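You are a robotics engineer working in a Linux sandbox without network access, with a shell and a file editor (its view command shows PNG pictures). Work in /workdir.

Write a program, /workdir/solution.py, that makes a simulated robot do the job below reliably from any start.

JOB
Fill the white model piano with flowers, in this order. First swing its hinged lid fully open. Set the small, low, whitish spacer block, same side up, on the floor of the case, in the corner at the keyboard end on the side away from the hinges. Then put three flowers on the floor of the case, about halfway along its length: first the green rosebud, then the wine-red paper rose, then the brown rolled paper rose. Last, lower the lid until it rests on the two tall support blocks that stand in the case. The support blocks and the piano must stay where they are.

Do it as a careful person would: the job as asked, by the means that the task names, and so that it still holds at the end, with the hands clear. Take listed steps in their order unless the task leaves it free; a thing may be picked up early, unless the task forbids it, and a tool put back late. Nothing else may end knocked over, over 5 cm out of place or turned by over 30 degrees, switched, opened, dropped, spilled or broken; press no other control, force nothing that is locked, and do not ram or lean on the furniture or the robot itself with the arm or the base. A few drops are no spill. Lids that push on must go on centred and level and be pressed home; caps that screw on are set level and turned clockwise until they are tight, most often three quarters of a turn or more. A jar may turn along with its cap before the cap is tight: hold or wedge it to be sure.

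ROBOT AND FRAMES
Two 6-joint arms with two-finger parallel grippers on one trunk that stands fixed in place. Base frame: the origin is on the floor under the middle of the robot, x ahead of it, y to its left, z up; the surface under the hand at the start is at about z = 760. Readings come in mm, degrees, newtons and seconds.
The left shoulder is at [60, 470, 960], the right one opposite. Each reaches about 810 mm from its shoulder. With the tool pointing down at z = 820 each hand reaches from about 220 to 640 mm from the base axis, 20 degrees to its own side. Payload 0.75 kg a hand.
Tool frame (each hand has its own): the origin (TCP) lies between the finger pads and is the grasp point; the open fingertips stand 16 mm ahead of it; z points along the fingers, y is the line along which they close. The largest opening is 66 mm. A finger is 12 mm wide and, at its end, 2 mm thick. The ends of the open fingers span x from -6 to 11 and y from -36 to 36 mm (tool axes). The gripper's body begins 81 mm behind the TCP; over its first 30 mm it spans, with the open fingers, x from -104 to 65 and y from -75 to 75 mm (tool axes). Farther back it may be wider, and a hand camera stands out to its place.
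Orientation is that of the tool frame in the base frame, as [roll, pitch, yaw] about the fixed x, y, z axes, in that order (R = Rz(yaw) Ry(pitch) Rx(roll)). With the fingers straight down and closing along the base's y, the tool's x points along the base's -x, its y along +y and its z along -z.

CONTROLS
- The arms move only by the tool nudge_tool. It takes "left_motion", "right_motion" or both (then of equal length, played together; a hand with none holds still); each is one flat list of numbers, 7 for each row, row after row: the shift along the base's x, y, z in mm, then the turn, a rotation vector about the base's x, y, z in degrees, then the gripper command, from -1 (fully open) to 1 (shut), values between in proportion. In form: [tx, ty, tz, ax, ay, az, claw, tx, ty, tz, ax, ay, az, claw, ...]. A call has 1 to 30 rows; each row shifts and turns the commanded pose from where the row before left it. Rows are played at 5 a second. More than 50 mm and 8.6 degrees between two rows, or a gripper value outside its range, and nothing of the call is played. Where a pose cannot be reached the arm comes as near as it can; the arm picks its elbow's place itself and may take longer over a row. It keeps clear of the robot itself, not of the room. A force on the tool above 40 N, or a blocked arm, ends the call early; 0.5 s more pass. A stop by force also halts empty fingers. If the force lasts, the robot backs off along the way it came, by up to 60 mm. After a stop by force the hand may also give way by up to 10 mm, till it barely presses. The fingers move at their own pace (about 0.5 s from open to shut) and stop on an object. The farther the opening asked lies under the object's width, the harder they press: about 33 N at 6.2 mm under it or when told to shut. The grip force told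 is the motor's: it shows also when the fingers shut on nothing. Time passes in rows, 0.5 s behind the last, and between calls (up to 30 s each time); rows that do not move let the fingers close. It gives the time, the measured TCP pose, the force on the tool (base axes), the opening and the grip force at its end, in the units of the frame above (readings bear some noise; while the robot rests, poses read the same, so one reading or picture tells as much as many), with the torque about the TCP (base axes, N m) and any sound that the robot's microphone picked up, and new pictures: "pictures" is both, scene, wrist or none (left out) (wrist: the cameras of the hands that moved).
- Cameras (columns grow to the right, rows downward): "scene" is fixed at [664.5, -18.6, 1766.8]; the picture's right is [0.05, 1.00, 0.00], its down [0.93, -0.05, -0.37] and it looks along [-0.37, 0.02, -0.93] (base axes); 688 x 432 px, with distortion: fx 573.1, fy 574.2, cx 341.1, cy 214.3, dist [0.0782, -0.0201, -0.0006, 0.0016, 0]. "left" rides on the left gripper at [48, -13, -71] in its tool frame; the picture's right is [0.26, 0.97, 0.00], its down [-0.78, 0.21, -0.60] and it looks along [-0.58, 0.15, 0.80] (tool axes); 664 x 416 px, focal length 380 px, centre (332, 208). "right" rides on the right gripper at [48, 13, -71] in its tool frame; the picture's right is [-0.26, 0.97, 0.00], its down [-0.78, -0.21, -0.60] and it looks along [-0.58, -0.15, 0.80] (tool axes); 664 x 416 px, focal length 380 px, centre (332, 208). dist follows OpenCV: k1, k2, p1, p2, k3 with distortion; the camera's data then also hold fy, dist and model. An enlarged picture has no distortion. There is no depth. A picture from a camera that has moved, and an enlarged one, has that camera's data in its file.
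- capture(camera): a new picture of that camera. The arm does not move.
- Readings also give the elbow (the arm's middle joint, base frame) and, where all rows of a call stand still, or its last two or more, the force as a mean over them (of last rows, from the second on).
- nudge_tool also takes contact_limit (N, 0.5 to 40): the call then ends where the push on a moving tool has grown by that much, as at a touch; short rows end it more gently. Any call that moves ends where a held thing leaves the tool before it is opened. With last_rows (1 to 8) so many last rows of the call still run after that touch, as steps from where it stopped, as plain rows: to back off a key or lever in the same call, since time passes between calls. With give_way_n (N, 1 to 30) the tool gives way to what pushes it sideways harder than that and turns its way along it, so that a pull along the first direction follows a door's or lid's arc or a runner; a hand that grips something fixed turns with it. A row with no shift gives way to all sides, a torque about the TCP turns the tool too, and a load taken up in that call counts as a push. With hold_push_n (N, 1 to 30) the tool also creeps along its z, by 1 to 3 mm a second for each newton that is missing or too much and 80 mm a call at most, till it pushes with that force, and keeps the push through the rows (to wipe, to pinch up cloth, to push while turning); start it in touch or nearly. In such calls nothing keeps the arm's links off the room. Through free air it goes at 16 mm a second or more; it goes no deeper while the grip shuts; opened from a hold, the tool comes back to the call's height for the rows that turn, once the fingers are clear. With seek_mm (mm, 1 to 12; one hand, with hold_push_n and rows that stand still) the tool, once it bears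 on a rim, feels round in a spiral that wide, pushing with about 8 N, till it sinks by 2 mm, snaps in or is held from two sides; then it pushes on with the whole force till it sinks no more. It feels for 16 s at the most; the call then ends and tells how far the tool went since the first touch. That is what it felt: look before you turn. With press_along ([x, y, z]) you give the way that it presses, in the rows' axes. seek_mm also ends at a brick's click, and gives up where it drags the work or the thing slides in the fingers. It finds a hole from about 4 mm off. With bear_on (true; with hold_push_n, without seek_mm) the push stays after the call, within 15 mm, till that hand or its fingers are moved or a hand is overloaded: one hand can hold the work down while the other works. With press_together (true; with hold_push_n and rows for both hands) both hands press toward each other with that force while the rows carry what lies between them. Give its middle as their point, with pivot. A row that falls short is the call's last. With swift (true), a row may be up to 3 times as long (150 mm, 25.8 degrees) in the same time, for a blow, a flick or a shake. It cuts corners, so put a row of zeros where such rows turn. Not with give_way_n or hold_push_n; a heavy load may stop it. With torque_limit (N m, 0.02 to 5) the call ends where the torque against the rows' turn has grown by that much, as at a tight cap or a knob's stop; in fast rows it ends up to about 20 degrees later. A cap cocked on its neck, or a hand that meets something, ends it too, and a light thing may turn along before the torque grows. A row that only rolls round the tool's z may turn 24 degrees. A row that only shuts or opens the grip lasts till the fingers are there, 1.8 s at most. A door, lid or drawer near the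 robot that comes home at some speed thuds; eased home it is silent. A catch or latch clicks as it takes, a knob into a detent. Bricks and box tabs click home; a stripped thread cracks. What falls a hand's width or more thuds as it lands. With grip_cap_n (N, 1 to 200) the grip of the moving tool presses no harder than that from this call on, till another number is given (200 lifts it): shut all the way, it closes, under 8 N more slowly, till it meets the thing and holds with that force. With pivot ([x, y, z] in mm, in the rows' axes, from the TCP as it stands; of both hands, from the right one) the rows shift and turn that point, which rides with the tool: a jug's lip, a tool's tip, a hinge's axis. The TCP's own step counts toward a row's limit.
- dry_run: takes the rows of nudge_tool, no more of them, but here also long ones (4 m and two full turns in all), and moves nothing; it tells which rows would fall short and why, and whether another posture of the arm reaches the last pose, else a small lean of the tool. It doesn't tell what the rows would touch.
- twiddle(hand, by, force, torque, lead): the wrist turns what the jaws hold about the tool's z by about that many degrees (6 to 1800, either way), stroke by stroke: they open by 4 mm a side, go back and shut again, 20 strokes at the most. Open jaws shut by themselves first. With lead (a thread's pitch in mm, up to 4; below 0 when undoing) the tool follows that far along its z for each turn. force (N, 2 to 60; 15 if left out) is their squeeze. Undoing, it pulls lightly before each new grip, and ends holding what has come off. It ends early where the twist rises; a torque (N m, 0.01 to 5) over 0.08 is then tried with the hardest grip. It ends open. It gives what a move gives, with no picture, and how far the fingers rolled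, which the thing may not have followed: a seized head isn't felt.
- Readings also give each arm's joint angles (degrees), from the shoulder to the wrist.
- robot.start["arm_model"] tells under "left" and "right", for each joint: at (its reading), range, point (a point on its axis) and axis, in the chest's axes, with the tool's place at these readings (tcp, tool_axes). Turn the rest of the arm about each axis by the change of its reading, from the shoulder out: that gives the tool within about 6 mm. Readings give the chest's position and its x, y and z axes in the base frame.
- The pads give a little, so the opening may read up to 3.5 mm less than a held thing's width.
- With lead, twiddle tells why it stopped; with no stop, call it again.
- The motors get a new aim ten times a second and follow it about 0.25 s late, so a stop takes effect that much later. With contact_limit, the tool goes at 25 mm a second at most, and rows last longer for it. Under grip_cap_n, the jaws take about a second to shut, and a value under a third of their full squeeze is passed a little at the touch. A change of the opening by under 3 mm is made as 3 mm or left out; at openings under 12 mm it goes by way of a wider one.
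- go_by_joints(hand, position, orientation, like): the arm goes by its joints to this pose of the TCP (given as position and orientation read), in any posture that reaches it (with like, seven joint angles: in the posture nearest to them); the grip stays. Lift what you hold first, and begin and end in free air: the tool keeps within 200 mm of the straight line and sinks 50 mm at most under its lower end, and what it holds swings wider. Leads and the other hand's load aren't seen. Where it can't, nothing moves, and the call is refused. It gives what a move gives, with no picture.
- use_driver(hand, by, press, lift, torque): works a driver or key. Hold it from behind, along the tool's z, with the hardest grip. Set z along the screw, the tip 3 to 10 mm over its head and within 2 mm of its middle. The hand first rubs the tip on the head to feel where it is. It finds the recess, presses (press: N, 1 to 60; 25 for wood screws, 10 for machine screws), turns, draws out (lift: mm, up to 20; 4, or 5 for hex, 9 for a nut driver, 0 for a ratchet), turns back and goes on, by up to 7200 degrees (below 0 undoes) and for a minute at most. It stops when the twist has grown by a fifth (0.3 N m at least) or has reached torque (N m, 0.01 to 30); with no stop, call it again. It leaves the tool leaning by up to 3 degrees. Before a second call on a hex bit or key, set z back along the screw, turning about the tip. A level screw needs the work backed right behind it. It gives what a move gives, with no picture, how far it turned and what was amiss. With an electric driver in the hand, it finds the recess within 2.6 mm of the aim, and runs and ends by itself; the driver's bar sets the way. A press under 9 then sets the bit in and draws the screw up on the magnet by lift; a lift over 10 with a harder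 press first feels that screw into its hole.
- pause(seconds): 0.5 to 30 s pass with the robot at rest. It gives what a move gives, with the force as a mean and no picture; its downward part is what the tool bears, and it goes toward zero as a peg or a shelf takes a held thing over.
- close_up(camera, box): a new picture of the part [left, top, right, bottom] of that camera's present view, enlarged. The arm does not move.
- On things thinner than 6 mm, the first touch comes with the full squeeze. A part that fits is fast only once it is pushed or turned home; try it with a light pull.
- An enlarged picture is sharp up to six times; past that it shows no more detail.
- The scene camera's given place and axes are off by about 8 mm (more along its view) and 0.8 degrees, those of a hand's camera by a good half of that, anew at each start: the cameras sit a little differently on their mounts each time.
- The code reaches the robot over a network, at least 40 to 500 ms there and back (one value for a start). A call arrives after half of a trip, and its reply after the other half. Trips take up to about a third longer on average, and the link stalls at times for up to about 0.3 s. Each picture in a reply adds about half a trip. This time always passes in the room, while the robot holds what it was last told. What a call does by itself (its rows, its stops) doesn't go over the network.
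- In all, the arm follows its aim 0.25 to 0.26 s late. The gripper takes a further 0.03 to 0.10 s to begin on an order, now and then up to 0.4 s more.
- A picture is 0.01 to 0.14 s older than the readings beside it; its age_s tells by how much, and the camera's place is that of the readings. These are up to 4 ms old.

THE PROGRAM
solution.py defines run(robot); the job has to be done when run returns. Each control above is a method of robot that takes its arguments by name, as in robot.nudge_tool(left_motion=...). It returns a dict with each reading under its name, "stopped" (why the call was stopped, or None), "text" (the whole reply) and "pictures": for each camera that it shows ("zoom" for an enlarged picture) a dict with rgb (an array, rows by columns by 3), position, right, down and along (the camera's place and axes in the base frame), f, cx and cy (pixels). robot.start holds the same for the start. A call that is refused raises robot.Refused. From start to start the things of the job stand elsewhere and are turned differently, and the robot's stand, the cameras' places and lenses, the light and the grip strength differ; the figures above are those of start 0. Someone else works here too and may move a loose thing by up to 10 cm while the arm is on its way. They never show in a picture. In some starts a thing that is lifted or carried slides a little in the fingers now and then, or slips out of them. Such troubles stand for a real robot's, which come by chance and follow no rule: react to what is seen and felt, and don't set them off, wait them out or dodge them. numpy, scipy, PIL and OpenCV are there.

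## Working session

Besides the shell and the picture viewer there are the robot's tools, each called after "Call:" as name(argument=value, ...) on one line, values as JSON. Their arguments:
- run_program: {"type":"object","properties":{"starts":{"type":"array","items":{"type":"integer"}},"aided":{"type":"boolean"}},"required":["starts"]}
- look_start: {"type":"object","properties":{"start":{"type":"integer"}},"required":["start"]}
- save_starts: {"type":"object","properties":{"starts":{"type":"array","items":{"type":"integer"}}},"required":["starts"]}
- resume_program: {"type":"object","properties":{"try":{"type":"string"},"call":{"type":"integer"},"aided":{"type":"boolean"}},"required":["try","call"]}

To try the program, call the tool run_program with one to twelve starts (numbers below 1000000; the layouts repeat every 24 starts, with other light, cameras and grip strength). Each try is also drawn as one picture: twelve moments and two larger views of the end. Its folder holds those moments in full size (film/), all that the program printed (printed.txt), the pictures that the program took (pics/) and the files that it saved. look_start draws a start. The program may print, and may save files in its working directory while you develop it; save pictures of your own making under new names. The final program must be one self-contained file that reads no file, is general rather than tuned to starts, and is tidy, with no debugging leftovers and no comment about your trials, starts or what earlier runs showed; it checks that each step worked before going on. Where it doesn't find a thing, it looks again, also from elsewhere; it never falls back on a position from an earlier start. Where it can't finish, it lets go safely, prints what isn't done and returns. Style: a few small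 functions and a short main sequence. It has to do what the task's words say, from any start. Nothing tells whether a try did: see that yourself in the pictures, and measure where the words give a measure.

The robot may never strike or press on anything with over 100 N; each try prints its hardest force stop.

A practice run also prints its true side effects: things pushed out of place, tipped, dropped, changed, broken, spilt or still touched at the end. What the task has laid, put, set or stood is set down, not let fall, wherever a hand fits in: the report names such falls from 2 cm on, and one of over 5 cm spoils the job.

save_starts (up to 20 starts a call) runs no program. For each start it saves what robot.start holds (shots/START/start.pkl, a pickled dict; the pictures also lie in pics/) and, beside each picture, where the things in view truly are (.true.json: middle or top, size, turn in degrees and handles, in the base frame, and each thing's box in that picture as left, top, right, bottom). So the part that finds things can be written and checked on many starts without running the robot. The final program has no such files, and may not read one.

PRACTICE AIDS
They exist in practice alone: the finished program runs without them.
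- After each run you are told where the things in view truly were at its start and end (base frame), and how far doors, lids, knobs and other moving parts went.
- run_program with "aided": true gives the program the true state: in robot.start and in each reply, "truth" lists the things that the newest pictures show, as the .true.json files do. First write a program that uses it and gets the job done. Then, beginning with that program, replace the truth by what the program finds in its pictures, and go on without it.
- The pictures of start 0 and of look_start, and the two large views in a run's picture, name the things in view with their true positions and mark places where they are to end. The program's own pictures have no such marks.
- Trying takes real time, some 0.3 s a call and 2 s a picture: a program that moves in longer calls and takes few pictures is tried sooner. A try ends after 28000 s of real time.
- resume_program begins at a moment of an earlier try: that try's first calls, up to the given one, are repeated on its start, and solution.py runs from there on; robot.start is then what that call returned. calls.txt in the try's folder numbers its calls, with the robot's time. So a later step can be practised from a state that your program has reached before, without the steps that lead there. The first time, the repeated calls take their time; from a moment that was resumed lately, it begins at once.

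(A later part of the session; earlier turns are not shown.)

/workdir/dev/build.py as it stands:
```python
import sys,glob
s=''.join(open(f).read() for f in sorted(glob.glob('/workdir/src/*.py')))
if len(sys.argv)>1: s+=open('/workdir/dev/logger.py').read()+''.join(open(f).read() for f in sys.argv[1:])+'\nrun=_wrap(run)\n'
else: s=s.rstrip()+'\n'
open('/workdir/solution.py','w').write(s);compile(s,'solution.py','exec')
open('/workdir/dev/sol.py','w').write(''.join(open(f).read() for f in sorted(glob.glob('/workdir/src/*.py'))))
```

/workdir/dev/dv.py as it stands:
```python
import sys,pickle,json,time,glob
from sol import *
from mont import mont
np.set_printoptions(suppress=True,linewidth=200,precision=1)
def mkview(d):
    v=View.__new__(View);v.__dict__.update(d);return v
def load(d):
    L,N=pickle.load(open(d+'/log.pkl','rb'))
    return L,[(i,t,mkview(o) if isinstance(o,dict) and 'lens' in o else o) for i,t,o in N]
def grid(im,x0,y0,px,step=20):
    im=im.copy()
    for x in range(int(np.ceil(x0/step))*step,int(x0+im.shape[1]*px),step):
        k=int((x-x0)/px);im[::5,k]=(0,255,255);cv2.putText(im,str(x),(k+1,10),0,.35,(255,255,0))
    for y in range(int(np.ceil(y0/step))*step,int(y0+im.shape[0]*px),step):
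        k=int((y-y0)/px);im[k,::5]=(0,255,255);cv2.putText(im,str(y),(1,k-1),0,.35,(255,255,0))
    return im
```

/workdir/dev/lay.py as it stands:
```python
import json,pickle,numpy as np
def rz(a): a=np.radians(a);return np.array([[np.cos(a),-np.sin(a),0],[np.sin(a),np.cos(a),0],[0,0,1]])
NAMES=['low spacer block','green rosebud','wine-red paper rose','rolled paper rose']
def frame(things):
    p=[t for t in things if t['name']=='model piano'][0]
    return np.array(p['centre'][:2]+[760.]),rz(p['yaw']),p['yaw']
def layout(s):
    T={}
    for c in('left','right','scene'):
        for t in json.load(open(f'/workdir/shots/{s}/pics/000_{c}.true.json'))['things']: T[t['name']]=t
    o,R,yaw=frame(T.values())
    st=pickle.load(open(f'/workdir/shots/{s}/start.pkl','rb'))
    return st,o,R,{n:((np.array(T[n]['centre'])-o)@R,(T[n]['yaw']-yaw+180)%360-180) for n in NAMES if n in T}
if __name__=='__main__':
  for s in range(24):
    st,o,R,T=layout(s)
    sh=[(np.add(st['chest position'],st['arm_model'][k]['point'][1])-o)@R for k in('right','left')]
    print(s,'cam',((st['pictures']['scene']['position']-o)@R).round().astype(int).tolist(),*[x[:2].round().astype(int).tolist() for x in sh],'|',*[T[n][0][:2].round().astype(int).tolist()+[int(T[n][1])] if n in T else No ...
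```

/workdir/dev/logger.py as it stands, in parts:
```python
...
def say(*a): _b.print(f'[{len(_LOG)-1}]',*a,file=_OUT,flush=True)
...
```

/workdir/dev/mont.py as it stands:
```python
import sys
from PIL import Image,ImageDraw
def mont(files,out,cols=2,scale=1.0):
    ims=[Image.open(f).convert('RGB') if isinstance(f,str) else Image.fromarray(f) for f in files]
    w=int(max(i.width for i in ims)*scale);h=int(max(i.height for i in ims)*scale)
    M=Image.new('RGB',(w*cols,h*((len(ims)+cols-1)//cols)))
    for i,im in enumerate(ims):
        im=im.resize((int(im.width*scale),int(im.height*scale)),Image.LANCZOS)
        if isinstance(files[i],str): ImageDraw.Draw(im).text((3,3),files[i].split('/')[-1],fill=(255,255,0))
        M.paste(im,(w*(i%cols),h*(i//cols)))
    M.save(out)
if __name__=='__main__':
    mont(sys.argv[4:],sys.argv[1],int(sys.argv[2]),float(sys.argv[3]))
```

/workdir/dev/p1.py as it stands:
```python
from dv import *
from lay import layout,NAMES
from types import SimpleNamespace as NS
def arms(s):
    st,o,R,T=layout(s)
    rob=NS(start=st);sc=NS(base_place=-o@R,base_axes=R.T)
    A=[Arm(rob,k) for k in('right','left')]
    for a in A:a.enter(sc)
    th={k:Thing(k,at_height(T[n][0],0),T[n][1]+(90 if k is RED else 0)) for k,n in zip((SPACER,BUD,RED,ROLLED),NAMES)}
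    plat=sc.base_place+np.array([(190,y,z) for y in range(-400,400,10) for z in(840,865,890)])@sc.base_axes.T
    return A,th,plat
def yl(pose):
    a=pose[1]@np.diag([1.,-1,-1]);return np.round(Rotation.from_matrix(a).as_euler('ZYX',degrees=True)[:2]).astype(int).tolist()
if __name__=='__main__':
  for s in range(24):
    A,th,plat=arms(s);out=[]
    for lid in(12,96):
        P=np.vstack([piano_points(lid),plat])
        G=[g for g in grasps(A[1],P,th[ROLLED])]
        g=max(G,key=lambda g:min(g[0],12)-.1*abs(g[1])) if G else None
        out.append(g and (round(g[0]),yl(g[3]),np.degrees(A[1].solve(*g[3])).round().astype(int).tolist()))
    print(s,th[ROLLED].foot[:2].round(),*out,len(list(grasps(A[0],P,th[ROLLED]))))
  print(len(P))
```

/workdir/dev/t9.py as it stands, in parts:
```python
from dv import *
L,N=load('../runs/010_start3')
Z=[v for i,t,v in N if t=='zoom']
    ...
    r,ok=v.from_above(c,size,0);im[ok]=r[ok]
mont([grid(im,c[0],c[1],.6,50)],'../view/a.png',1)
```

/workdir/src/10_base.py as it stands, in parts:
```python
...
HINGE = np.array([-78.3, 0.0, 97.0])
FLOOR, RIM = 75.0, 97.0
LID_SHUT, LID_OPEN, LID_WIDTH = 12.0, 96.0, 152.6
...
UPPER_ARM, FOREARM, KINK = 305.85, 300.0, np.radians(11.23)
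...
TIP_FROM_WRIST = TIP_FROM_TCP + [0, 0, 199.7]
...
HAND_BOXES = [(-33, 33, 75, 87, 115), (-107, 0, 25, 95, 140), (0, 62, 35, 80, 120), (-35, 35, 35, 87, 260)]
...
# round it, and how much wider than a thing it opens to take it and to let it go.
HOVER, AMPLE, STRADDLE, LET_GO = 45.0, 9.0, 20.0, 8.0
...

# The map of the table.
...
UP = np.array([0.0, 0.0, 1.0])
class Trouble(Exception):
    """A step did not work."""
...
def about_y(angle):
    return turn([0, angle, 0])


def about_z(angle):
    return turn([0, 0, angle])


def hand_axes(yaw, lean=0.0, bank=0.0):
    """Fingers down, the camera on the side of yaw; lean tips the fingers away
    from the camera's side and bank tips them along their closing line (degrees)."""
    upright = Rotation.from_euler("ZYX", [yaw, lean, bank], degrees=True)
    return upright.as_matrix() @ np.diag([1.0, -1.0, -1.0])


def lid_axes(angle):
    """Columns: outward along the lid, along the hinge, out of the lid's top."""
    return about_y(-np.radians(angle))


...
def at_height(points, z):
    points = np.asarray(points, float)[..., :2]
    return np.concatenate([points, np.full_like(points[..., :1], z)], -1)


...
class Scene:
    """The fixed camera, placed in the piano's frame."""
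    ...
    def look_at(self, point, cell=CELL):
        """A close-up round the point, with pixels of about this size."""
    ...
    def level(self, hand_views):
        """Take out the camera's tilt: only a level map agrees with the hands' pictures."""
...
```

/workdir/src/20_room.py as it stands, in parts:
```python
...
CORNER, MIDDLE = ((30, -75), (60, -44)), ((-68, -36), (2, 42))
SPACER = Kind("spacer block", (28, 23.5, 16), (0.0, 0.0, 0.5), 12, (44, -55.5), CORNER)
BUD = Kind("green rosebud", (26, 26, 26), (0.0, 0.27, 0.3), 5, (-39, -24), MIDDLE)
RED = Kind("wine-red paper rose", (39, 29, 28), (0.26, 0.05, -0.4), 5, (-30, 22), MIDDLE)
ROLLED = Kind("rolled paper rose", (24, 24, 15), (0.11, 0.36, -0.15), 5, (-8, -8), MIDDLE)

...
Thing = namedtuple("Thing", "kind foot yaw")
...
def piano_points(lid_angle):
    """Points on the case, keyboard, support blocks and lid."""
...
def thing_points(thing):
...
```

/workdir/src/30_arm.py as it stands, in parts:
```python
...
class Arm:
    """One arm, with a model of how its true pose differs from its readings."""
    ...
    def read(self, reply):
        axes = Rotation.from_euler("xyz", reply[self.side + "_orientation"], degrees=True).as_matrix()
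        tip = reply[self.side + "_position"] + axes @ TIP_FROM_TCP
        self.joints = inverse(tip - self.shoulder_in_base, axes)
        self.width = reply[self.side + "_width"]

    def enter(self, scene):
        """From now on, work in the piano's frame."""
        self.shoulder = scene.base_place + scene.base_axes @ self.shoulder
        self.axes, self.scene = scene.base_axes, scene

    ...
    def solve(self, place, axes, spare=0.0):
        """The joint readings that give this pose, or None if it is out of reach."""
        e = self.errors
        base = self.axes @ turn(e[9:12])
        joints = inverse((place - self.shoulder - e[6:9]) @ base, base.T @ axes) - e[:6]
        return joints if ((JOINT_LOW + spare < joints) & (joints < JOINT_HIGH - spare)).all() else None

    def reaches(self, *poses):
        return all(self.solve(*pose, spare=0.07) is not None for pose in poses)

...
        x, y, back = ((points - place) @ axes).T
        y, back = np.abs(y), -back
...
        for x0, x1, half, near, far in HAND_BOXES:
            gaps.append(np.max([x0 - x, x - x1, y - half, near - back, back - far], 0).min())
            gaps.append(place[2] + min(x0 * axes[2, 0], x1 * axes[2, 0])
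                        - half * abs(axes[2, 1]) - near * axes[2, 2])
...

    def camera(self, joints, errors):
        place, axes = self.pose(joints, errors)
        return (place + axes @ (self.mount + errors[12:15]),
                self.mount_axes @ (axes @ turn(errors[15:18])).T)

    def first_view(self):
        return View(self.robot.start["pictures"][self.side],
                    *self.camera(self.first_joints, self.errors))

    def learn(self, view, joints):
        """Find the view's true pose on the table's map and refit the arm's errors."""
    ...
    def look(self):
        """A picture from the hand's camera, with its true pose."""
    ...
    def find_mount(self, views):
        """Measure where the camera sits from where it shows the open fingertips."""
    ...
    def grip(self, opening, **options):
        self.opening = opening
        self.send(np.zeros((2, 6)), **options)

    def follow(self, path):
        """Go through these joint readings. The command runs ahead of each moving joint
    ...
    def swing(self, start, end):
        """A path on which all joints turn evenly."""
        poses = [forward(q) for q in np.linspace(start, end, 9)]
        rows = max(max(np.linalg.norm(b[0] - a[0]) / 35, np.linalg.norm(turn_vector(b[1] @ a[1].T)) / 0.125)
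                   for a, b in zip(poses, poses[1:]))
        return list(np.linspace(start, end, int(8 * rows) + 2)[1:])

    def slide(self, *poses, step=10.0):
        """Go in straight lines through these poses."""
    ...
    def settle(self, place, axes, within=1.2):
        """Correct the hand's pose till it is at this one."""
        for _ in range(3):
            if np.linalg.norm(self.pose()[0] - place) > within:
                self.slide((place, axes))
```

View /workdir/view/a.png

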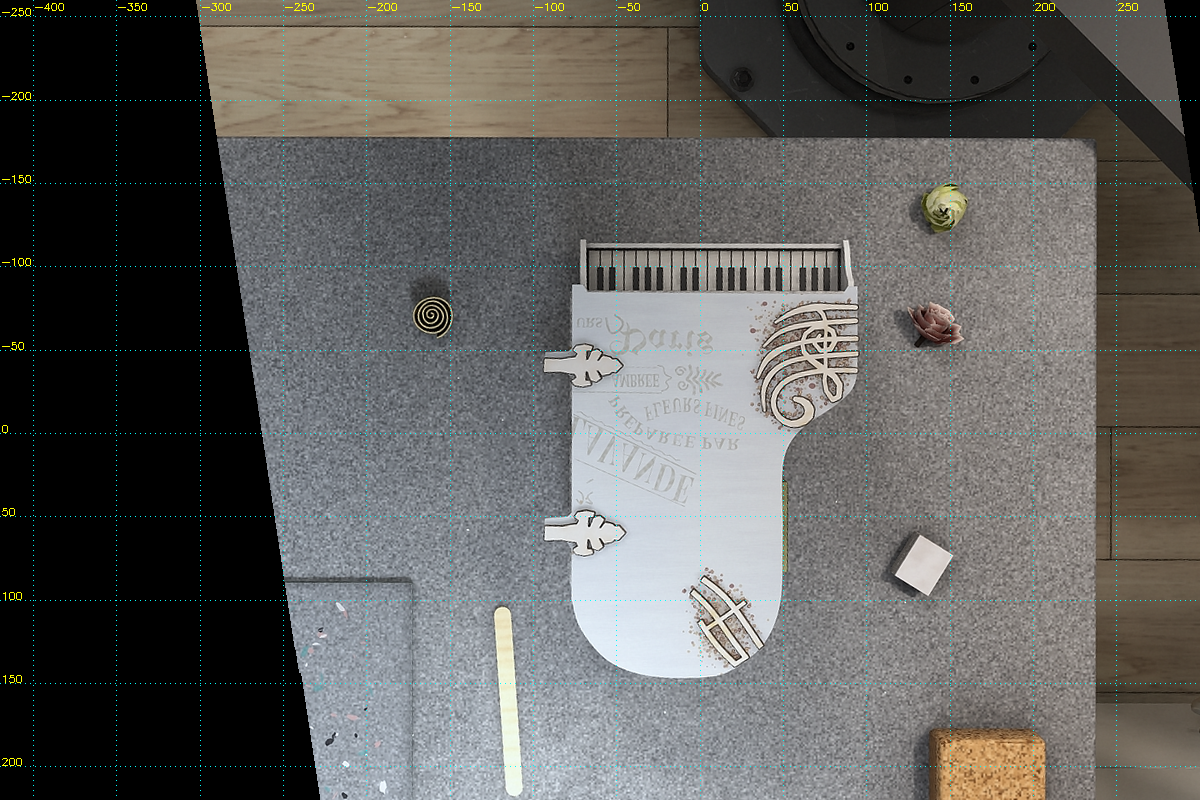

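```bash
cd /workdir
python3 - <<'E'
p='/workdir/src/20_room.py';s=open(p).read()
s=s.replace("(-28, -20), MIDDLE","(-39, -24), MIDDLE").replace("(-16, 20), MIDDLE","(-30, 22), MIDDLE").replace("(-52, 14), MIDDLE","(-8, -8), MIDDLE")
s=s[:s.index('def clearance')]
open(p,'w').write(s)
p='/workdir/src/30_arm.py';s=open(p).read()
s=s.replace('''    def camera(self, joints, errors):''','''    def clearance(self, points, joints, opening):
        """The least distance from the hand and forearm to the points or the table."""
        place, axes = self.pose(joints)
        x, y, back = ((points - place) @ axes).T
        y, back = np.abs(y), -back
        gaps = [np.max([opening / 2 - y, (y - opening / 2 - 2 - np.minimum(0.45 * back, 25)) * 0.91, -back,
                        (x - 5 - 0.3 * back) * 0.95, (-x - 5 - 0.38 * back) * 0.93, back - 90], 0).min()]
        for x0, x1, half, near, far in HAND_BOXES:
            gaps.append(np.max([x0 - x, x - x1, y - half, near - back, back - far], 0).min())
            gaps.append(place[2] + min(x0 * axes[2, 0], x1 * axes[2, 0])
                        - half * abs(axes[2, 1]) - near * axes[2, 2])
        forearm = self.axes @ about_z(joints[0]) @ about_y(joints[1] + joints[2])[:, 2]
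        offsets = points - place + axes @ TIP_FROM_WRIST
        offsets -= np.clip(offsets @ forearm, -FOREARM, 0)[:, None] * forearm
        return min(*gaps, np.linalg.norm(offsets, axis=1).min() - 45)

    def camera(self, joints, errors):''')
open(p,'w').write(s)
E
cat > src/40_plan.py <<'E'
# ---------------------------------------------------------------- planning

Hold = namedtuple("Hold", "room foot yaw lean width pose")


def raised(pose, height):
    return pose[0] + height * UP, pose[1]


def drawn_back(pose, distance):
    return pose[0] - distance * pose[1][:, 2], pose[1]


def holding(kind, foot, yaw, lean):
    """The hand's pose when it holds a thing that stands at this foot."""
    axes, middle = hand_axes(yaw, lean), kind.size[2] / 2
    tips = 1.5 + 0.35 * middle + 5 * abs(np.sin(np.radians(lean)))
    return foot + middle * UP + axes[:, 2] * (middle - tips) / -axes[2, 2], axes


def best_grasp(arm, points, thing, lean):
    """The roomiest way to take a thing with this lean, or None."""
    length, width, _ = thing.kind.size
    twists = {SPACER: (0, 180, 90, 270), RED: (0, 180, 20, -20, 160, 200)}.get(thing.kind, range(0, 360, 15))
    options = []
    for twist in twists:
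        pose = holding(thing.kind, thing.foot, thing.yaw + twist, lean)
        if arm.reaches(pose, drawn_back(pose, HOVER), raised(pose, 20)):
            joints = arm.solve(*pose)
            across = width + (length - width) * abs(np.sin(np.radians(twist)))
            room = min(arm.clearance(points, joints, across + STRADDLE), 2 * AMPLE)
            options.append((room - across - 0.5 * abs(joints[5]),
                            Hold(room, thing.foot, thing.yaw + twist, lean, across, pose)))
    return best(options)


def best_release(arm, points, kind, feet, lean, width):
    """The roomiest way to set a thing down at one of these feet, the first if it can; or None."""
    merit, choice = -np.inf, None
    for foot in feet:
        around = points[points[:, 2] < foot[2] + 70]
        beside = min(np.linalg.norm((around - foot)[:, :2], axis=1).min() - kind.size[0] / 2 + 2, AMPLE)
        detour = 0.1 * np.linalg.norm(foot - feet[0])
        for yaw in (0, 10, -10, 90, -90) if kind is SPACER else sorted(range(-180, 180, 15), key=abs):
            pose = holding(kind, foot, yaw, lean)
            if beside - detour > merit and arm.reaches(pose, raised(pose, HOVER)):
                room = min(beside, arm.clearance(points, arm.solve(*pose), width + LET_GO))
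                if room - detour > merit:
                    merit, choice = room - detour, Hold(room, foot, yaw, lean, width, pose)
    return choice


def plan_carry(arm, points, thing, feet):
    """The grasp from which the arm can best set the thing down upright at one of the feet."""
    options = []
    for lean in range(-35, 50, 5):
        grasp = best_grasp(arm, points, thing, lean)
        release = grasp and grasp.room > 1 and best_release(arm, points, thing.kind, feet, lean, grasp.width)
        if release and release.room > 0:
            options.append((np.log(grasp.room) + 1.5 * np.log(release.room) - (lean / 45) ** 2, grasp))
    return best(options)


def best(options):
    return max(options, key=lambda option: option[0], default=(0, None))[1]


def plan_route(arm, points, goal, load=0.0):
    """A path to the goal's joint angles on which the hand, and a load of this radius, stay clear."""
    def room(joints):
        beside = np.linalg.norm(points - arm.pose(joints)[0], axis=1).min() - load if load else np.inf
        return min(arm.clearance(points, joints, arm.opening), beside)

    def detours(joints):
        place, axes = arm.pose(joints)
        homeward = at_height(arm.shoulder - place, 0) / np.linalg.norm(arm.shoulder - place)
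        stops = [arm.solve(at_height(place, max(z, place[2])) + back * homeward, axes)
                 for z, back in ((110, 0), (110, 70), (165, 0), (165, 70), (200, 140), (290, 40), (290, 140))]
        return [joints] + [stop for stop in stops if stop is not None]

    def length(stops):
        return sum(len(arm.swing(a, b)) for a, b in zip(stops, stops[1:]))

    ends = [(arm.pose(joints)[0], room(joints)) for joints in (arm.joints, goal)]
    routes = [(arm.joints, a, b, goal) for a in detours(arm.joints) for b in detours(goal)]
    routes = sorted(routes, key=length) + [(*stops[:2], arm.rest, *stops[2:]) for stops in routes]
    for margin in (25, 12):
        for stops in routes:
            path = [q for a, b in zip(stops, stops[1:]) if np.abs(a - b).max() > 1e-3 for q in arm.swing(a, b)]
            if all(room(q) > min(margin, *(gap - 2 + 0.2 * np.linalg.norm(arm.pose(q)[0] - end) for end, gap in ends))
                   and arm.pose(q)[0][2] > 25 for q in path):
                return path or [goal]
    raise Trouble(f"the {arm.side} arm has no clear way")


def round_lid(angle, top_tilt, gap, out=0.0):
    """The pose in which the open fingers have the lid's edge between them: one fingertip
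    lies by gap under the lid, and out draws the hand off along the lid."""
    tilt = np.interp(angle, (LID_SHUT, LID_OPEN), (LID_TILT, top_tilt))
    slant = np.radians(90 - tilt - angle)
    radius = LID_WIDTH - 13 + LID_JAWS * min(0, np.sin(slant))
    under = gap + 13 * max(0, np.tan(slant - 0.11))
    middle = (radius + out - LID_JAWS / 2 * np.sin(slant), -64, LID_JAWS / 2 * np.cos(slant) - under)
    return HINGE + lid_axes(angle) @ middle, hand_axes(-90, 0, -tilt)


E
python3 - <<'E'
p='/workdir/src/10_base.py';s=open(p).read()
s=s.replace('''HOVER, AMPLE, STRADDLE, LET_GO = 45.0, 9.0, 20.0, 8.0
''','''HOVER, AMPLE, STRADDLE, LET_GO = 45.0, 9.0, 20.0, 8.0
LID_JAWS, LID_TILT = 48.0, 38
''')
open(p,'w').write(s)
E
cat > src/60_job.py <<'E'
# ---------------------------------------------------------------- the job

class Job:
    """The robot with what it knows of the piano, the lid and the things."""

    def __init__(self, robot):
        self.right, self.left = self.arms = Arm(robot, "right"), Arm(robot, "left")
        for arm in self.arms:
            arm.follow(arm.swing(arm.joints, arm.rest))
        self.scene = Scene(robot)
        self.lid, self.things = LID_SHUT, {}
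        for arm in self.arms:
            arm.enter(self.scene)
        self.scene.level([arm.first_view() for arm in self.arms])
        self.ready = set()

    def obstacles(self, but=None):
        stand = np.mgrid[190:191, -400:400:12, 835:891:18].reshape(3, -1).T
        return np.vstack([piano_points(self.lid), self.scene.base_place + stand @ self.scene.base_axes.T,
                          *[thing_points(thing) for kind, thing in self.things.items() if kind is not but]])

    def travel(self, arm, pose, load=None):
        goal = arm.rest if pose is None else arm.solve(*pose)
        if goal is None:
            raise Trouble(f"the {arm.side} arm cannot reach its goal")
        if np.abs(goal - arm.joints).max() > 0.03:
            arm.follow(plan_route(arm, self.obstacles(load), goal, 20 if load else 0))

    def calibrate(self, arm):
        """Look at the table from several poses, to learn the arm's errors and its camera's place."""
        if arm in self.ready:
            return
        views = [arm.first_view()]
        arm.learn(views[0], arm.first_joints)
        poses = {"right": [((150, 60, 200), (0, 0, 0)), ((150, 0, 170), (-90, 0, -15))],
                 "left": [((-170, -150, 200), (-90, 15, 0)), ((-190, -120, 130), (-130, 20, 0))]}[arm.side]
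        for place, angles in poses:
            self.travel(arm, (np.array(place, float), hand_axes(*angles)))
            views.append(arm.look())
        ok = arm.find_mount(views)
        say('mount', arm.side, ok, arm.mount)
        arm.look()
        self.ready.add(arm)

    def top_tilt(self):
        return next(tilt for tilt in range(LID_TILT, 70, 2)
                    if self.right.reaches(round_lid(LID_OPEN, tilt, 0), round_lid(LID_OPEN, tilt, 6, 25)))

    def open_lid(self):
        arm = self.right
        self.calibrate(arm)
        tilt = self.top_tilt()
        arm.opening = LID_JAWS
        before = drawn_back(round_lid(LID_SHUT, tilt, 7, 25), 20)
        self.travel(arm, before)
        arm.look()
        arm.slide(round_lid(LID_SHUT, tilt, 7, 25))
        arm.settle(*round_lid(LID_SHUT, tilt, 7, 25), 2.5)
        arm.slide(round_lid(LID_SHUT, tilt, 7))
        arm.slide(*[round_lid(angle, tilt, 0) for angle in np.arange(LID_SHUT, 76, 3)])
        arm.look()
        arm.slide(*[round_lid(angle, tilt, 0) for angle in np.arange(77, LID_OPEN - 0.9, 1.5)])
        arm.slide(round_lid(LID_OPEN, tilt, 6), round_lid(LID_OPEN, tilt, 6, 25), round_lid(LID_OPEN, tilt, 60, 25))
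        self.lid = LID_OPEN
        arm.look()

    def shut_lid(self):
        arm = self.right
        tilt = self.top_tilt()
        arm.opening = LID_JAWS
        self.travel(arm, round_lid(LID_OPEN, tilt, 60, 25))
        arm.slide(round_lid(LID_OPEN, tilt, 8, 25))
        arm.look()
        arm.settle(*round_lid(LID_OPEN, tilt, 7, 25), 2.5)
        arm.slide(round_lid(LID_OPEN, tilt, 7), step=6)
        arm.slide(*[round_lid(angle, tilt, 0) for angle in (*np.arange(92, 74, -1.5), *np.arange(74, 29, -3))])
        arm.look()
        arm.slide(*[round_lid(angle, tilt, 0) for angle in np.arange(30, LID_SHUT - 0.1, -1.5)],
                  round_lid(LID_SHUT, tilt, 7), step=4)
        arm.slide(round_lid(LID_SHUT, tilt, 7, 25), drawn_back(round_lid(LID_SHUT, tilt, 7, 25), 30))
        self.lid = LID_SHUT
        arm.look()

    def carry(self, arm, kind, feet):
        self.calibrate(arm)
        thing = self.things[kind]
        grasp = plan_carry(arm, self.obstacles(kind), thing, feet[:5])
        say('GRASP', arm.side, kind.name, grasp[:5])
        arm.opening = grasp.width + STRADDLE
        self.travel(arm, drawn_back(grasp.pose, HOVER))
        seen = self.things[kind] = self.spot(arm.look(), kind)
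        if np.linalg.norm(seen.foot - thing.foot) > 10:
            say('MOVED')
            return self.carry(arm, kind, feet)
        pose = holding(kind, seen.foot, grasp.yaw, grasp.lean)
        arm.slide(drawn_back(pose, 27))
        arm.settle(*drawn_back(pose, 27), 3)
        arm.slide(pose, step=6)
        arm.settle(*pose, 2)
        arm.grip(0, grip_cap_n=kind.squeeze)
        place, axes = arm.pose()
        low = place[2] - pose[0][2]
        arm.slide(raised(pose, 20))
        arm.look()
        say('HELD', arm.width, self.spot(None, kind))
        release = best_release(arm, self.obstacles(kind), kind, feet, grasp.lean, arm.width)
        say('RELEASE', release[:5])
        pose = raised(release.pose, low)
        self.travel(arm, raised(pose, HOVER), kind)
        arm.look()
        say('HELD', arm.width, self.spot(None, kind))
        arm.slide(raised(pose, 30))
        arm.settle(*raised(pose, 30), 2.5)
        arm.slide(raised(pose, 5), step=6)
        arm.slide(pose, step=3)
        arm.settle(*pose, 2)
        arm.look()
        say('DOWN', arm.width, self.spot(None, kind))
        arm.grip(arm.width + LET_GO)
        arm.slide(raised(pose, HOVER), step=7)
        self.things[kind] = self.spot(arm.look(), kind)
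        say('SET', self.things[kind])

    def relay_feet(self, kind):
        points = self.obstacles(kind)
        feet = at_height(np.mgrid[60:200:10, -140:-40:10].reshape(2, -1).T, 0)
        merit = [min(np.linalg.norm((points - foot)[:, :2], axis=1).min(), 55)
                 - 0.15 * np.linalg.norm(foot - self.left.shoulder) for foot in feet]
        return list(feet[np.argsort(merit)[::-1][:5]])

    def case_feet(self, kind):
        steps = [(0, 0), (4, 0), (-4, 0), (0, 4), (0, -4), (4, 4), (4, -4), (-4, 4), (-4, -4)]
        return list(at_height(np.add(kind.goal, steps), FLOOR))


E
cat > dev/x2.py <<'E'

_N={SPACER:'low spacer block',BUD:'green rosebud',RED:'wine-red paper rose',ROLLED:'rolled paper rose'}
def _truth(name):
    for l in _LOG[::-1]:
        for t in l[2].get('truth') or []:
            if t['name']==name: return t
def _spot(s,view,kind):
    p=[t for t in _LOG[0][2]['truth'] if t['name']=='model piano'][0];t=_truth(_N[kind])
    c=(np.array(t['centre'])-[*p['centre'][:2],760])@about_z(np.radians(p['yaw']))
    say('   truth',t['name'],c,t['size'],'yaw',t['yaw']-p['yaw'],'tilt',t['tilt'],t['foot_top_z'])
    return Thing(kind,at_height(c,t['foot_top_z'][0]-760),t['yaw']-p['yaw']+(90 if kind is RED else 0))
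Job.spot=_spot
Thing.__repr__=lambda s:''
def run(robot):
    j=Job(robot)
    for k in _N: j.things[k]=j.spot(None,k)
    j.carry(j.left,ROLLED,j.relay_feet(ROLLED));j.travel(j.left,None)
    j.open_lid();say(_truth('piano lid'))
    for k in _N:
        j.travel(j.right,None);j.scene.look_at((-10,0,90));j.scene.look_at(j.things[k].foot);j.things[k]=j.spot(None,k)
        j.carry(j.right,k,j.case_feet(k))
    j.travel(j.right,None);j.scene.look_at((-10,0,90));j.scene.look_at((-10,0,90),.3)
    j.shut_lid();j.travel(j.right,None);j.scene.look_at((-10,0,90));say(_truth('piano lid'))
E
python3 dev/build.py dev/x2.py
```

```text
(no output)
```

Call:
run_program(starts=[3], aided=true)

```text
start 3: the program ran to its end; ended at 325 s after 148 calls; force stops 0; side effects: none; picture: runs/011_start3/film.png
truly, at the start (base frame, mm): piano lid middle [499.0, -68.0, 873.0], turned to 11.9 degrees (shut 12.0, open 96.0); low spacer block middle [448.0, -224.0, 768.0], turned 167.0 degrees; green rosebud middle [288.0, -83.0, 773.0], turned 94.0 degrees; piano case top [513.0, -57.0, 835.0], turned -135.0 degrees; wine-red paper rose middle [344.0, -129.0, 774.0], turned -21.0 degrees; rolled paper rose middle [551.0, 86.0, 768.0], turned 123.0 degrees; tall support block middle [445.0, -38.0, 853.0], turned -135.0 degrees; tall support block middle [530.0, -124.0, 853.0], turned -135.0 degrees; model piano middle [488.0, -78.0, 808.0], turned -135.0 degrees; sanding block middle [530.0, -361.0, 775.0], turned -45.0 degrees
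truly, at the end (base frame, mm): piano lid middle [499.0, -68.0, 873.0], turned to 11.9 degrees (shut 12.0, open 96.0); green rosebud middle [498.0, -40.0, 848.0], turned 69.0 degrees; piano case top [513.0, -57.0, 835.0], turned -135.0 degrees; wine-red paper rose middle [526.0, -71.0, 849.0], turned -21.0 degrees; rolled paper rose middle [486.0, -66.0, 843.0], turned 151.0 degrees; piece of cream muslin middle [449.0, -721.0, 860.0], its own corners [[473.0, -599.0, 861.0], [329.0, -734.0, 861.0], [422.0, -838.0, 861.0], [566.0, -703.0, 861.0]], 100% lying open; sanding block middle [530.0, -361.0, 775.0], turned -45.0 degrees; sponge middle [647.0, -484.0, 776.0]
truly, parts that move: piano lid turns from 12 (shut) to 96 (open) degrees: 11.9 at the start, 11.9 to 96 on the way, 11.9 at the end
```

```bash
cd /workdir && grep -v '  move\|  look' runs/011_start3/out.txt | cut -c1-200; grep '  look' runs/011_start3/out.txt | sed 's/ res .*//; s/  */ /g' | cut -c1-120
```

```text
[12]    truth low spacer block [131.5  75.    8. ] [28.0, 24.0, 16.0] yaw 302.0 tilt 0 [760.0, 776.0]
[12]    truth green rosebud [ 145.  -137.9   13. ] [25.0, 27.0, 26.0] yaw 229.0 tilt 0 [760.0, 786.0]
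[12]    truth wine-red paper rose [137.9 -65.8  14. ] [29.0, 39.0, 28.0] yaw 114.0 tilt 0 [760.0, 788.0]
[12]    truth rolled paper rose [-160.5  -71.4    8. ] [25.0, 24.0, 15.0] yaw 258.0 tilt 0 [760.0, 775.0]
[16] mount left True [ 37.1 -10.6 -83. ]
[17] GRASP left rolled paper rose (18.0, array([-160.5,  -71.4,    0. ]), 603.0, 45, np.float64(24.0))
[19]    truth rolled paper rose [-160.5  -71.4    8. ] [25.0, 24.0, 15.0] yaw 258.0 tilt 0 [760.0, 775.0]
[25]    truth rolled paper rose [-160.5  -71.4   28. ] [25.0, 24.0, 15.0] yaw 257.0 tilt 1 [780.0, 796.0]
[25] HELD 22.1 
[25] RELEASE (np.float64(1.4662536850331662), array([  90., -140.,    0.]), -135, 45, 22.1)
[27]    truth rolled paper rose [  91.2 -140.7   53. ] [25.0, 24.0, 15.0] yaw 239.0 tilt 0 [805.0, 821.0]
[27] HELD 22.1 
[31]    truth rolled paper rose [  93.3 -141.4    8. ] [25.0, 24.0, 15.0] yaw 239.0 tilt 0 [760.0, 775.0]
[31] DOWN 22.1 
[34]    truth rolled paper rose [  93.3 -141.4    8. ] [25.0, 24.0, 15.0] yaw 239.0 tilt 0 [760.0, 775.0]
[34] SET 
[39] mount right True [ 42.6  12.8 -87.2]
[49] {'name': 'piano lid', 'centre': [551.0, -17.0, 923.0], 'handles': [[510.0, 35.0, 1005.0]], 'moves': 'turns', 'axis': [-0.71, 0.71, 0.0], 'pivot': [569.0, -48.0, 857.0], 'now': 96.0, 'shut_open': 
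[52]    truth low spacer block [131.5  75.    8. ] [28.0, 24.0, 16.0] yaw 302.0 tilt 0 [760.0, 776.0]
[52] GRASP right spacer block (np.float64(12.80785297696157), array([131.5,  75. ,   0. ]), 302.0, 0, np.float64(23.5))
[54]    truth low spacer block [131.5  75.    8. ] [28.0, 24.0, 16.0] yaw 302.0 tilt 0 [760.0, 776.0]
[59]    truth low spacer block [131.5  76.4  28. ] [28.0, 24.0, 16.0] yaw 301.0 tilt 0 [780.0, 796.0]
[59] HELD 22.8 
[59] RELEASE (np.float64(3.5002648848344635), array([ 40. , -55.5,  75. ]), 0, 0, 22.8)
[61]    truth low spacer block [ 38.2 -56.6 130. ] [28.0, 24.0, 16.0] yaw -1.0 tilt 2 [881.0, 899.0]
[61] HELD 22.8 
[68]    truth low spacer block [ 38.2 -56.6  84. ] [28.0, 24.0, 16.0] yaw -1.0 tilt 2 [835.0, 852.0]
[68] DOWN 22.8 
[71]    truth low spacer block [ 38.2 -56.6  83. ] [28.0, 24.0, 16.0] yaw -1.0 tilt 0 [835.0, 851.0]
[71] SET 
[74]    truth green rosebud [ 145.  -137.9   13. ] [25.0, 27.0, 26.0] yaw 229.0 tilt 0 [760.0, 786.0]
[74] GRASP right green rosebud (np.float64(11.504868648902203), array([ 145. , -137.9,    0. ]), 244.0, -25, np.float64(26.0))
[76]    truth green rosebud [ 145.  -137.9   13. ] [25.0, 27.0, 26.0] yaw 229.0 tilt 0 [760.0, 786.0]
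[82]    truth green rosebud [ 147.8 -139.3   29. ] [25.0, 27.0, 26.0] yaw 230.0 tilt 0 [776.0, 802.0]
[82] HELD 20.7 
[82] RELEASE (np.float64(6.910942849878413), array([-39., -20.,  75.]), -150, -25, 20.7)
[84]    truth green rosebud [-35.4 -19.8 136. ] [25.0, 27.0, 26.0] yaw 202.0 tilt 1 [882.0, 909.0]
[84] HELD 20.7 
[88]    truth green rosebud [-33.9 -19.8  89. ] [25.0, 27.0, 26.0] yaw 204.0 tilt 0 [836.0, 862.0]
[88] DOWN 20.7 
[91]    truth green rosebud [-33.9 -19.8  88. ] [25.0, 27.0, 26.0] yaw 204.0 tilt 0 [835.0, 861.0]
[91] SET 
[94]    truth wine-red paper rose [137.9 -65.8  14. ] [29.0, 39.0, 28.0] yaw 114.0 tilt 0 [760.0, 788.0]
[94] GRASP right wine-red paper rose (18.0, array([137.9, -65.8,   0. ]), 404.0, 30, np.float64(32.420201433256686))
[96]    truth wine-red paper rose [137.9 -65.8  14. ] [29.0, 39.0, 28.0] yaw 114.0 tilt 0 [760.0, 788.0]
[101]    truth wine-red paper rose [138.6 -66.5  35. ] [29.0, 39.0, 28.0] yaw 114.0 tilt 1 [781.0, 809.0]
[101] HELD 19.7 
[101] RELEASE (np.float64(5.3470409562322985), array([-34.,  22.,  75.]), 45, 30, 19.7)
[103]    truth wine-red paper rose [-31.8  20.5 136. ] [29.0, 39.0, 28.0] yaw 115.0 tilt 1 [882.0, 910.0]
[103] HELD 19.7 
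[107]    truth wine-red paper rose [-31.8  21.9  90. ] [29.0, 39.0, 28.0] yaw 114.0 tilt 2 [836.0, 865.0]
[107] DOWN 20.1 
[110]    truth wine-red paper rose [-31.8  21.9  89. ] [29.0, 39.0, 28.0] yaw 114.0 tilt 0 [835.0, 863.0]
[110] SET 
[113]    truth rolled paper rose [  93.3 -141.4    8. ] [25.0, 24.0, 15.0] yaw 239.0 tilt 0 [760.0, 775.0]
[113] GRASP right rolled paper rose (18.0, array([  93.3, -141.4,    0. ]), 314.0, 20, np.float64(24.0))
[115]    truth rolled paper rose [  93.3 -141.4    8. ] [25.0, 24.0, 15.0] yaw 239.0 tilt 0 [760.0, 775.0]
[121]    truth rolled paper rose [  89.8 -142.1   31. ] [25.0, 24.0, 15.0] yaw 240.0 tilt 1 [783.0, 798.0]
[121] HELD 23.1 
[121] RELEASE (np.float64(5.218503556889298), array([-4., -8., 75.]), 0, 20, 23.1)
[123]    truth rolled paper rose [ -4.2 -11.3 129. ] [25.0, 24.0, 15.0] yaw 287.0 tilt 0 [881.0, 897.0]
[123] HELD 23.1 
[129]    truth rolled paper rose [-7.1 -9.9 83. ] [25.0, 24.0, 15.0] yaw 286.0 tilt 0 [835.0, 851.0]
[129] DOWN 23.1 
[132]    truth rolled paper rose [-7.1 -9.9 83. ] [25.0, 24.0, 15.0] yaw 286.0 tilt 0 [835.0, 850.0]
[132] SET 
[148] {'name': 'piano lid', 'centre': [499.0, -68.0, 873.0], 'handles': [[395.0, -80.0, 889.0]], 'moves': 'turns', 'axis': [-0.71, 0.71, 0.0], 'pivot': [569.0, -48.0, 857.0], 'now': 11.9, 'shut_open':
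[148] real 322 cpu 39
[12] look left True cam surprise [-6.4 3.2 0. ] tip [ 38. -236.6 332.6] moved [-2. -0.4 -2.8]
[14] look left True cam surprise [8.8 3. 2.4] tip [-163.7 -148.2 199.1] moved [7.7 2. 2.1]
[16] look left True cam surprise [ 5.4 -4.3 -1.3] tip [-189.8 -128.3 126.8] moved [ 1.9 -7.8 -2.4]
[17] look left True cam surprise [-4.5 -7.6 1. ] tip [-190.7 -131.9 129.3] moved [-1. -3.5 2.2]
[19] look left True cam surprise [ 0.4 -0.8 -0.1] tip [-173.7 -100.8 39.2] moved [ 0.3 -0.6 -0.6]
[25] look left True cam surprise [-0. -0.4 0.1] tip [-160.8 -71.1 26.7] moved [-0.1 -0.4 -0.1]
[27] look left True cam surprise [-0.7 1. 0.7] tip [ 89.5 -139.6 51.4] moved [-0.1 0.7 0.6]
[31] look left False cam surprise [0. 0. 0.] tip [ 91.7 -140.4 6.9] moved [0. 0. 0.]
[34] look left True cam surprise [-0.3 0.3 0.3] tip [ 92.4 -140.2 52. ] moved [-0. 0.1 0. ]
[35] look right True cam surprise [ 6.6 -4.3 -2.1] tip [219.8 -58.7 335.5] moved [ 2.4 -5.2 -1.3]
[37] look right True cam surprise [ 0.2 -1.3 -0.8] tip [150.5 60.5 195.4] moved [ 0.7 -0.6 -0.9]
[39] look right True cam surprise [3.5 1.7 0.6] tip [152.7 2.3 172.3] moved [3.1 0.5 0.5]
[40] look right True cam surprise [ 0. -2. 0.2] tip [152.5 1.6 172.6] moved [-0.3 -0.8 0.3]
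[42] look right True cam surprise [ 0.3 -0.6 -0.3] tip [ 81.7 -65. 141.6] moved [ 0.2 -0.6 -0.4]
[46] look right True cam surprise [ 2.1 -0. -0.9] tip [-66.2 -64.9 229. ] moved [ 1.2 -0.5 -1.5]
[49] look right True cam surprise [ 0.2 0.2 -0.5] tip [-50.8 -63.1 244.2] moved [-0.1 0.2 -0.3]
[54] look right True cam surprise [-0.2 -0.7 1.7] tip [130. 74.5 48.4] moved [-0.5 -0.3 1.2]
[59] look right True cam surprise [ 0. -0.4 0.4] tip [131.7 75.4 23.4] moved [-0. -0.2 0. ]
[61] look right False cam surprise [0. 0. 0.] tip [ 39.2 -55.3 128.2] moved [0. 0. 0.]
[68] look right False cam surprise [0. 0. 0.] tip [ 39.3 -54.3 81.7] moved [0. 0. 0.]
[71] look right False cam surprise [0. 0. 0.] tip [ 42. -54.2 119.5] moved [0. 0. 0.]
[76] look right True cam surprise [-0.8 0.3 0.7] tip [ 149.6 -123.2 46.6] moved [-0.7 0.1 -0.4]
[82] look right True cam surprise [-0.7 0.5 0.4] tip [ 145.4 -140. 23.7] moved [-0.1 -0.1 -0.3]
[84] look right False cam surprise [0. 0. 0.] tip [-40.5 -19.9 130.7] moved [0. 0. 0.]
[88] look right False cam surprise [0. 0. 0.] tip [-41. -20.8 83. ] moved [0. 0. 0.]
[91] look right False cam surprise [0. 0. 0.] tip [-42. -20.9 127.4] moved [0. 0. 0.]
[96] look right True cam surprise [-0.9 -0.8 1. ] tip [151.7 -50.3 44.5] moved [ 0. -0.4 0.7]
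[101] look right True cam surprise [ 0. -0.3 0.4] tip [136.1 -67. 29.2] moved [ 0.1 -0.1 0. ]
[103] look right False cam surprise [0. 0. 0.] tip [-35.5 19.6 130.4] moved [0. 0. 0.]
[107] look right False cam surprise [0. 0. 0.] tip [-35.6 20.1 85.1] moved [0. 0. 0.]
[110] look right False cam surprise [0. 0. 0.] tip [-37. 21. 127.1] moved [0. 0. 0.]
[115] look right True cam surprise [0.4 0.5 0.1] tip [ 103.1 -151.8 44.5] moved [0.2 0.3 0.2]
[121] look right True cam surprise [0.3 0. 0.1] tip [ 90. -142. 28.5] moved [ 0. -0. -0.1]
[123] look right False cam surprise [0. 0. 0.] tip [ -3.3 -10.2 126.9] moved [0. 0. 0.]
[129] look right False cam surprise [0. 0. 0.] tip [-5.7 -8.6 81.4] moved [0. 0. 0.]
[132] look right False cam surprise [0. 0. 0.] tip [ -4.8 -8.5 125.1] moved [0. 0. 0.]
[138] look right True cam surprise [ 1.5 0.3 -1. ] tip [-101.6 -62.5 241.5] moved [ 0.3 0.1 -1.1]
[142] look right True cam surprise [-0.4 -0.3 0.2] tip [ 21.7 -62.7 182.9] moved [-0. 0. 0.5]
[146] look right True cam surprise [-0.5 0. 0.4] tip [ 85.4 -61.9 158. ] moved [0. 0. 0.3]
```

View /workdir/runs/011_start3/film.png

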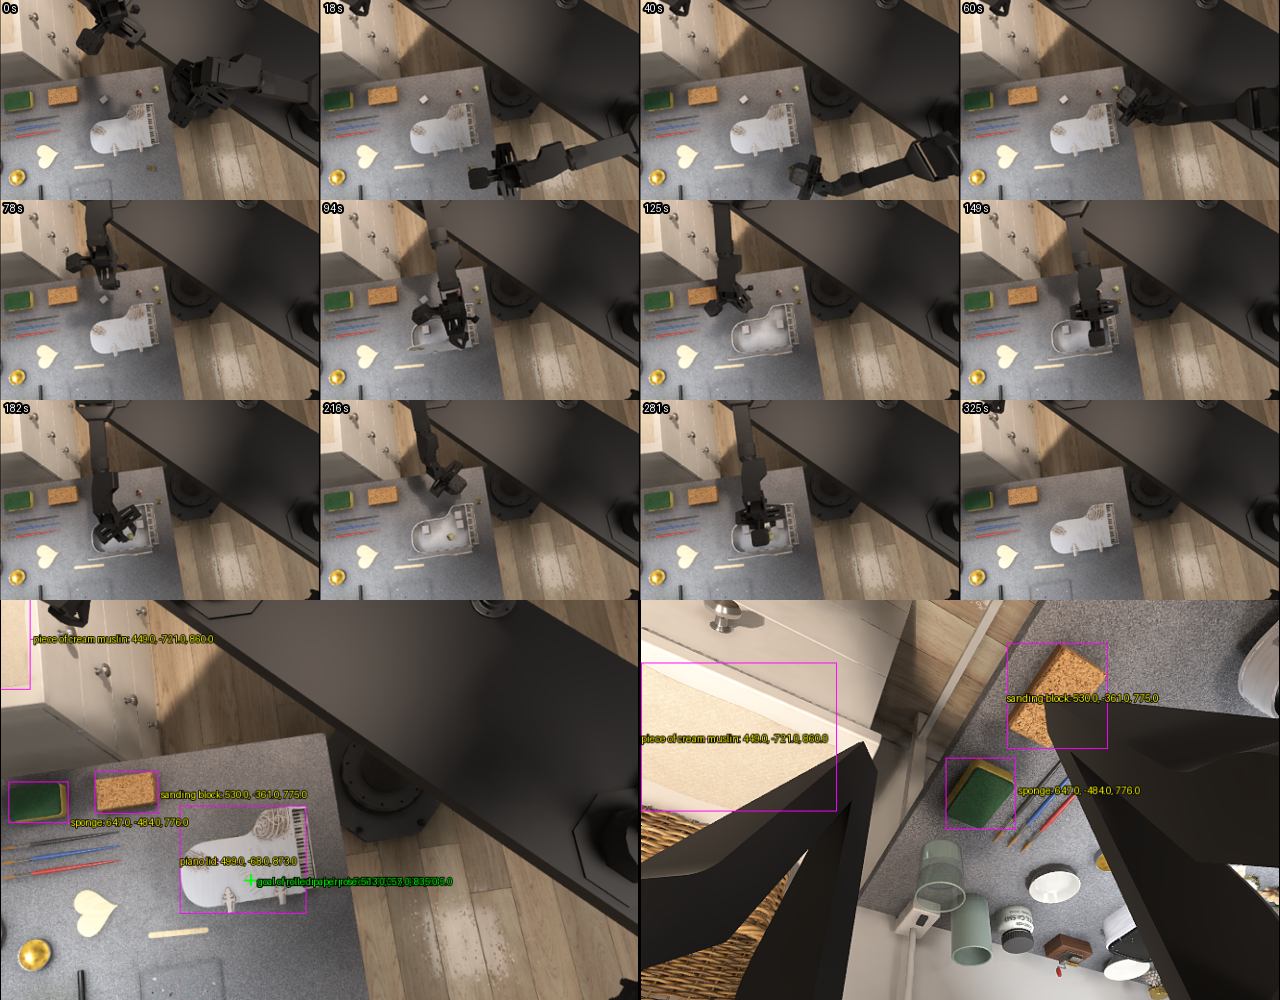

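```bash
cd /workdir/dev && cat > v1.py <<'E'
from dv import *
L,N=load(glob.glob('../runs/'+sys.argv[1]+'*')[0])
V={i:v for i,t,v in N if t in('wrist','zoom')}
ims=[]
for i in map(int,sys.argv[4:]):
    im=V[i].rgb.copy();cv2.putText(im,str(i),(5,25),0,.9,(255,255,0),2);ims.append(im)
mont(ims,'../view/a.png',int(sys.argv[2]),float(sys.argv[3]))
E
python3 v1.py 011 4 0.62 19 34 54 71 76 91 96 101 110 115 132 135
```

```text
(no output)
```

View /workdir/view/a.png

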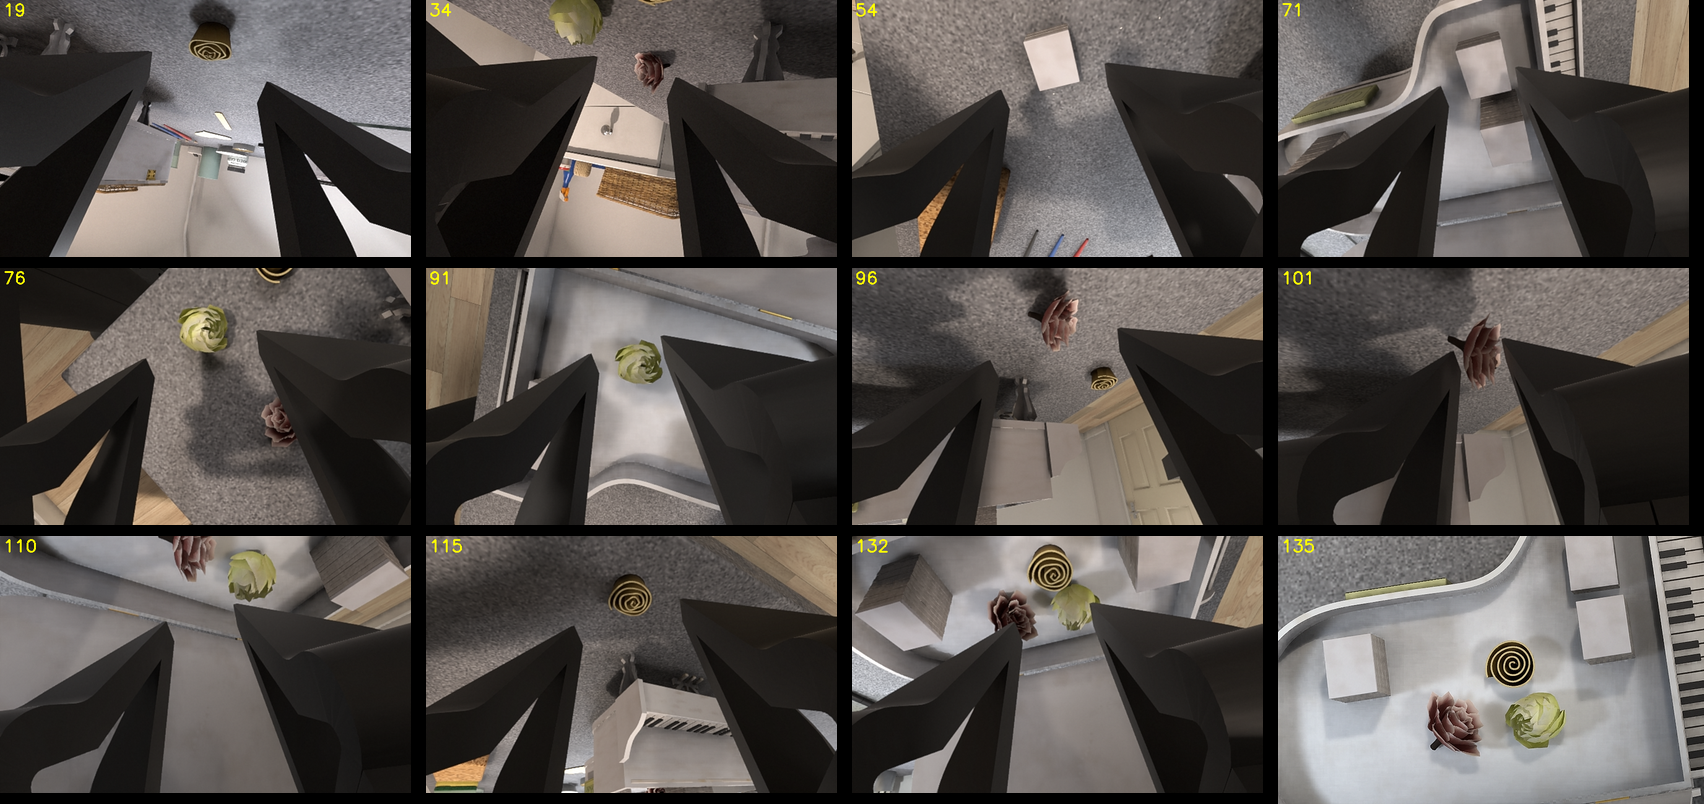

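```bash
cd /workdir && sed -n '1,/^Thing.__repr__/p' dev/x2.py > dev/truth.py && cat > dev/x3.py <<'E'
def run(robot):
    j=Job(robot)
    for k in _N: j.things[k]=j.spot(None,k)
    arm=j.right;j.calibrate(arm)
    for tw in range(0,360,30):
        th=j.things[RED];P=j.obstacles(RED)
        o=[(arm.clearance(P,arm.solve(*p),60),l,p) for l in(25,-25) for p in[holding(RED,th.foot,th.yaw+tw+(180 if l<0 else 0),l)] if arm.reaches(p,drawn_back(p,45))]
        if not o or max(x[0] for x in o)<5: say('skip',tw);continue
        c,l,pose=max(o,key=lambda x:x[0]);arm.opening=58
        j.travel(arm,drawn_back(pose,HOVER));arm.look();arm.slide(pose,step=6);arm.settle(*pose,2)
        arm.grip(0,grip_cap_n=5);w=arm.width;arm.slide(raised(pose,15));arm.look();say('TW',tw,l,'width',w,arm.width);j.spot(None,RED)
        arm.slide(pose,step=4);arm.grip(arm.width+LET_GO);arm.slide(drawn_back(pose,45),step=7);j.things[RED]=j.spot(arm.look(),RED)
E
python3 dev/build.py dev/truth.py dev/x3.py
```

```text
(no output)
```

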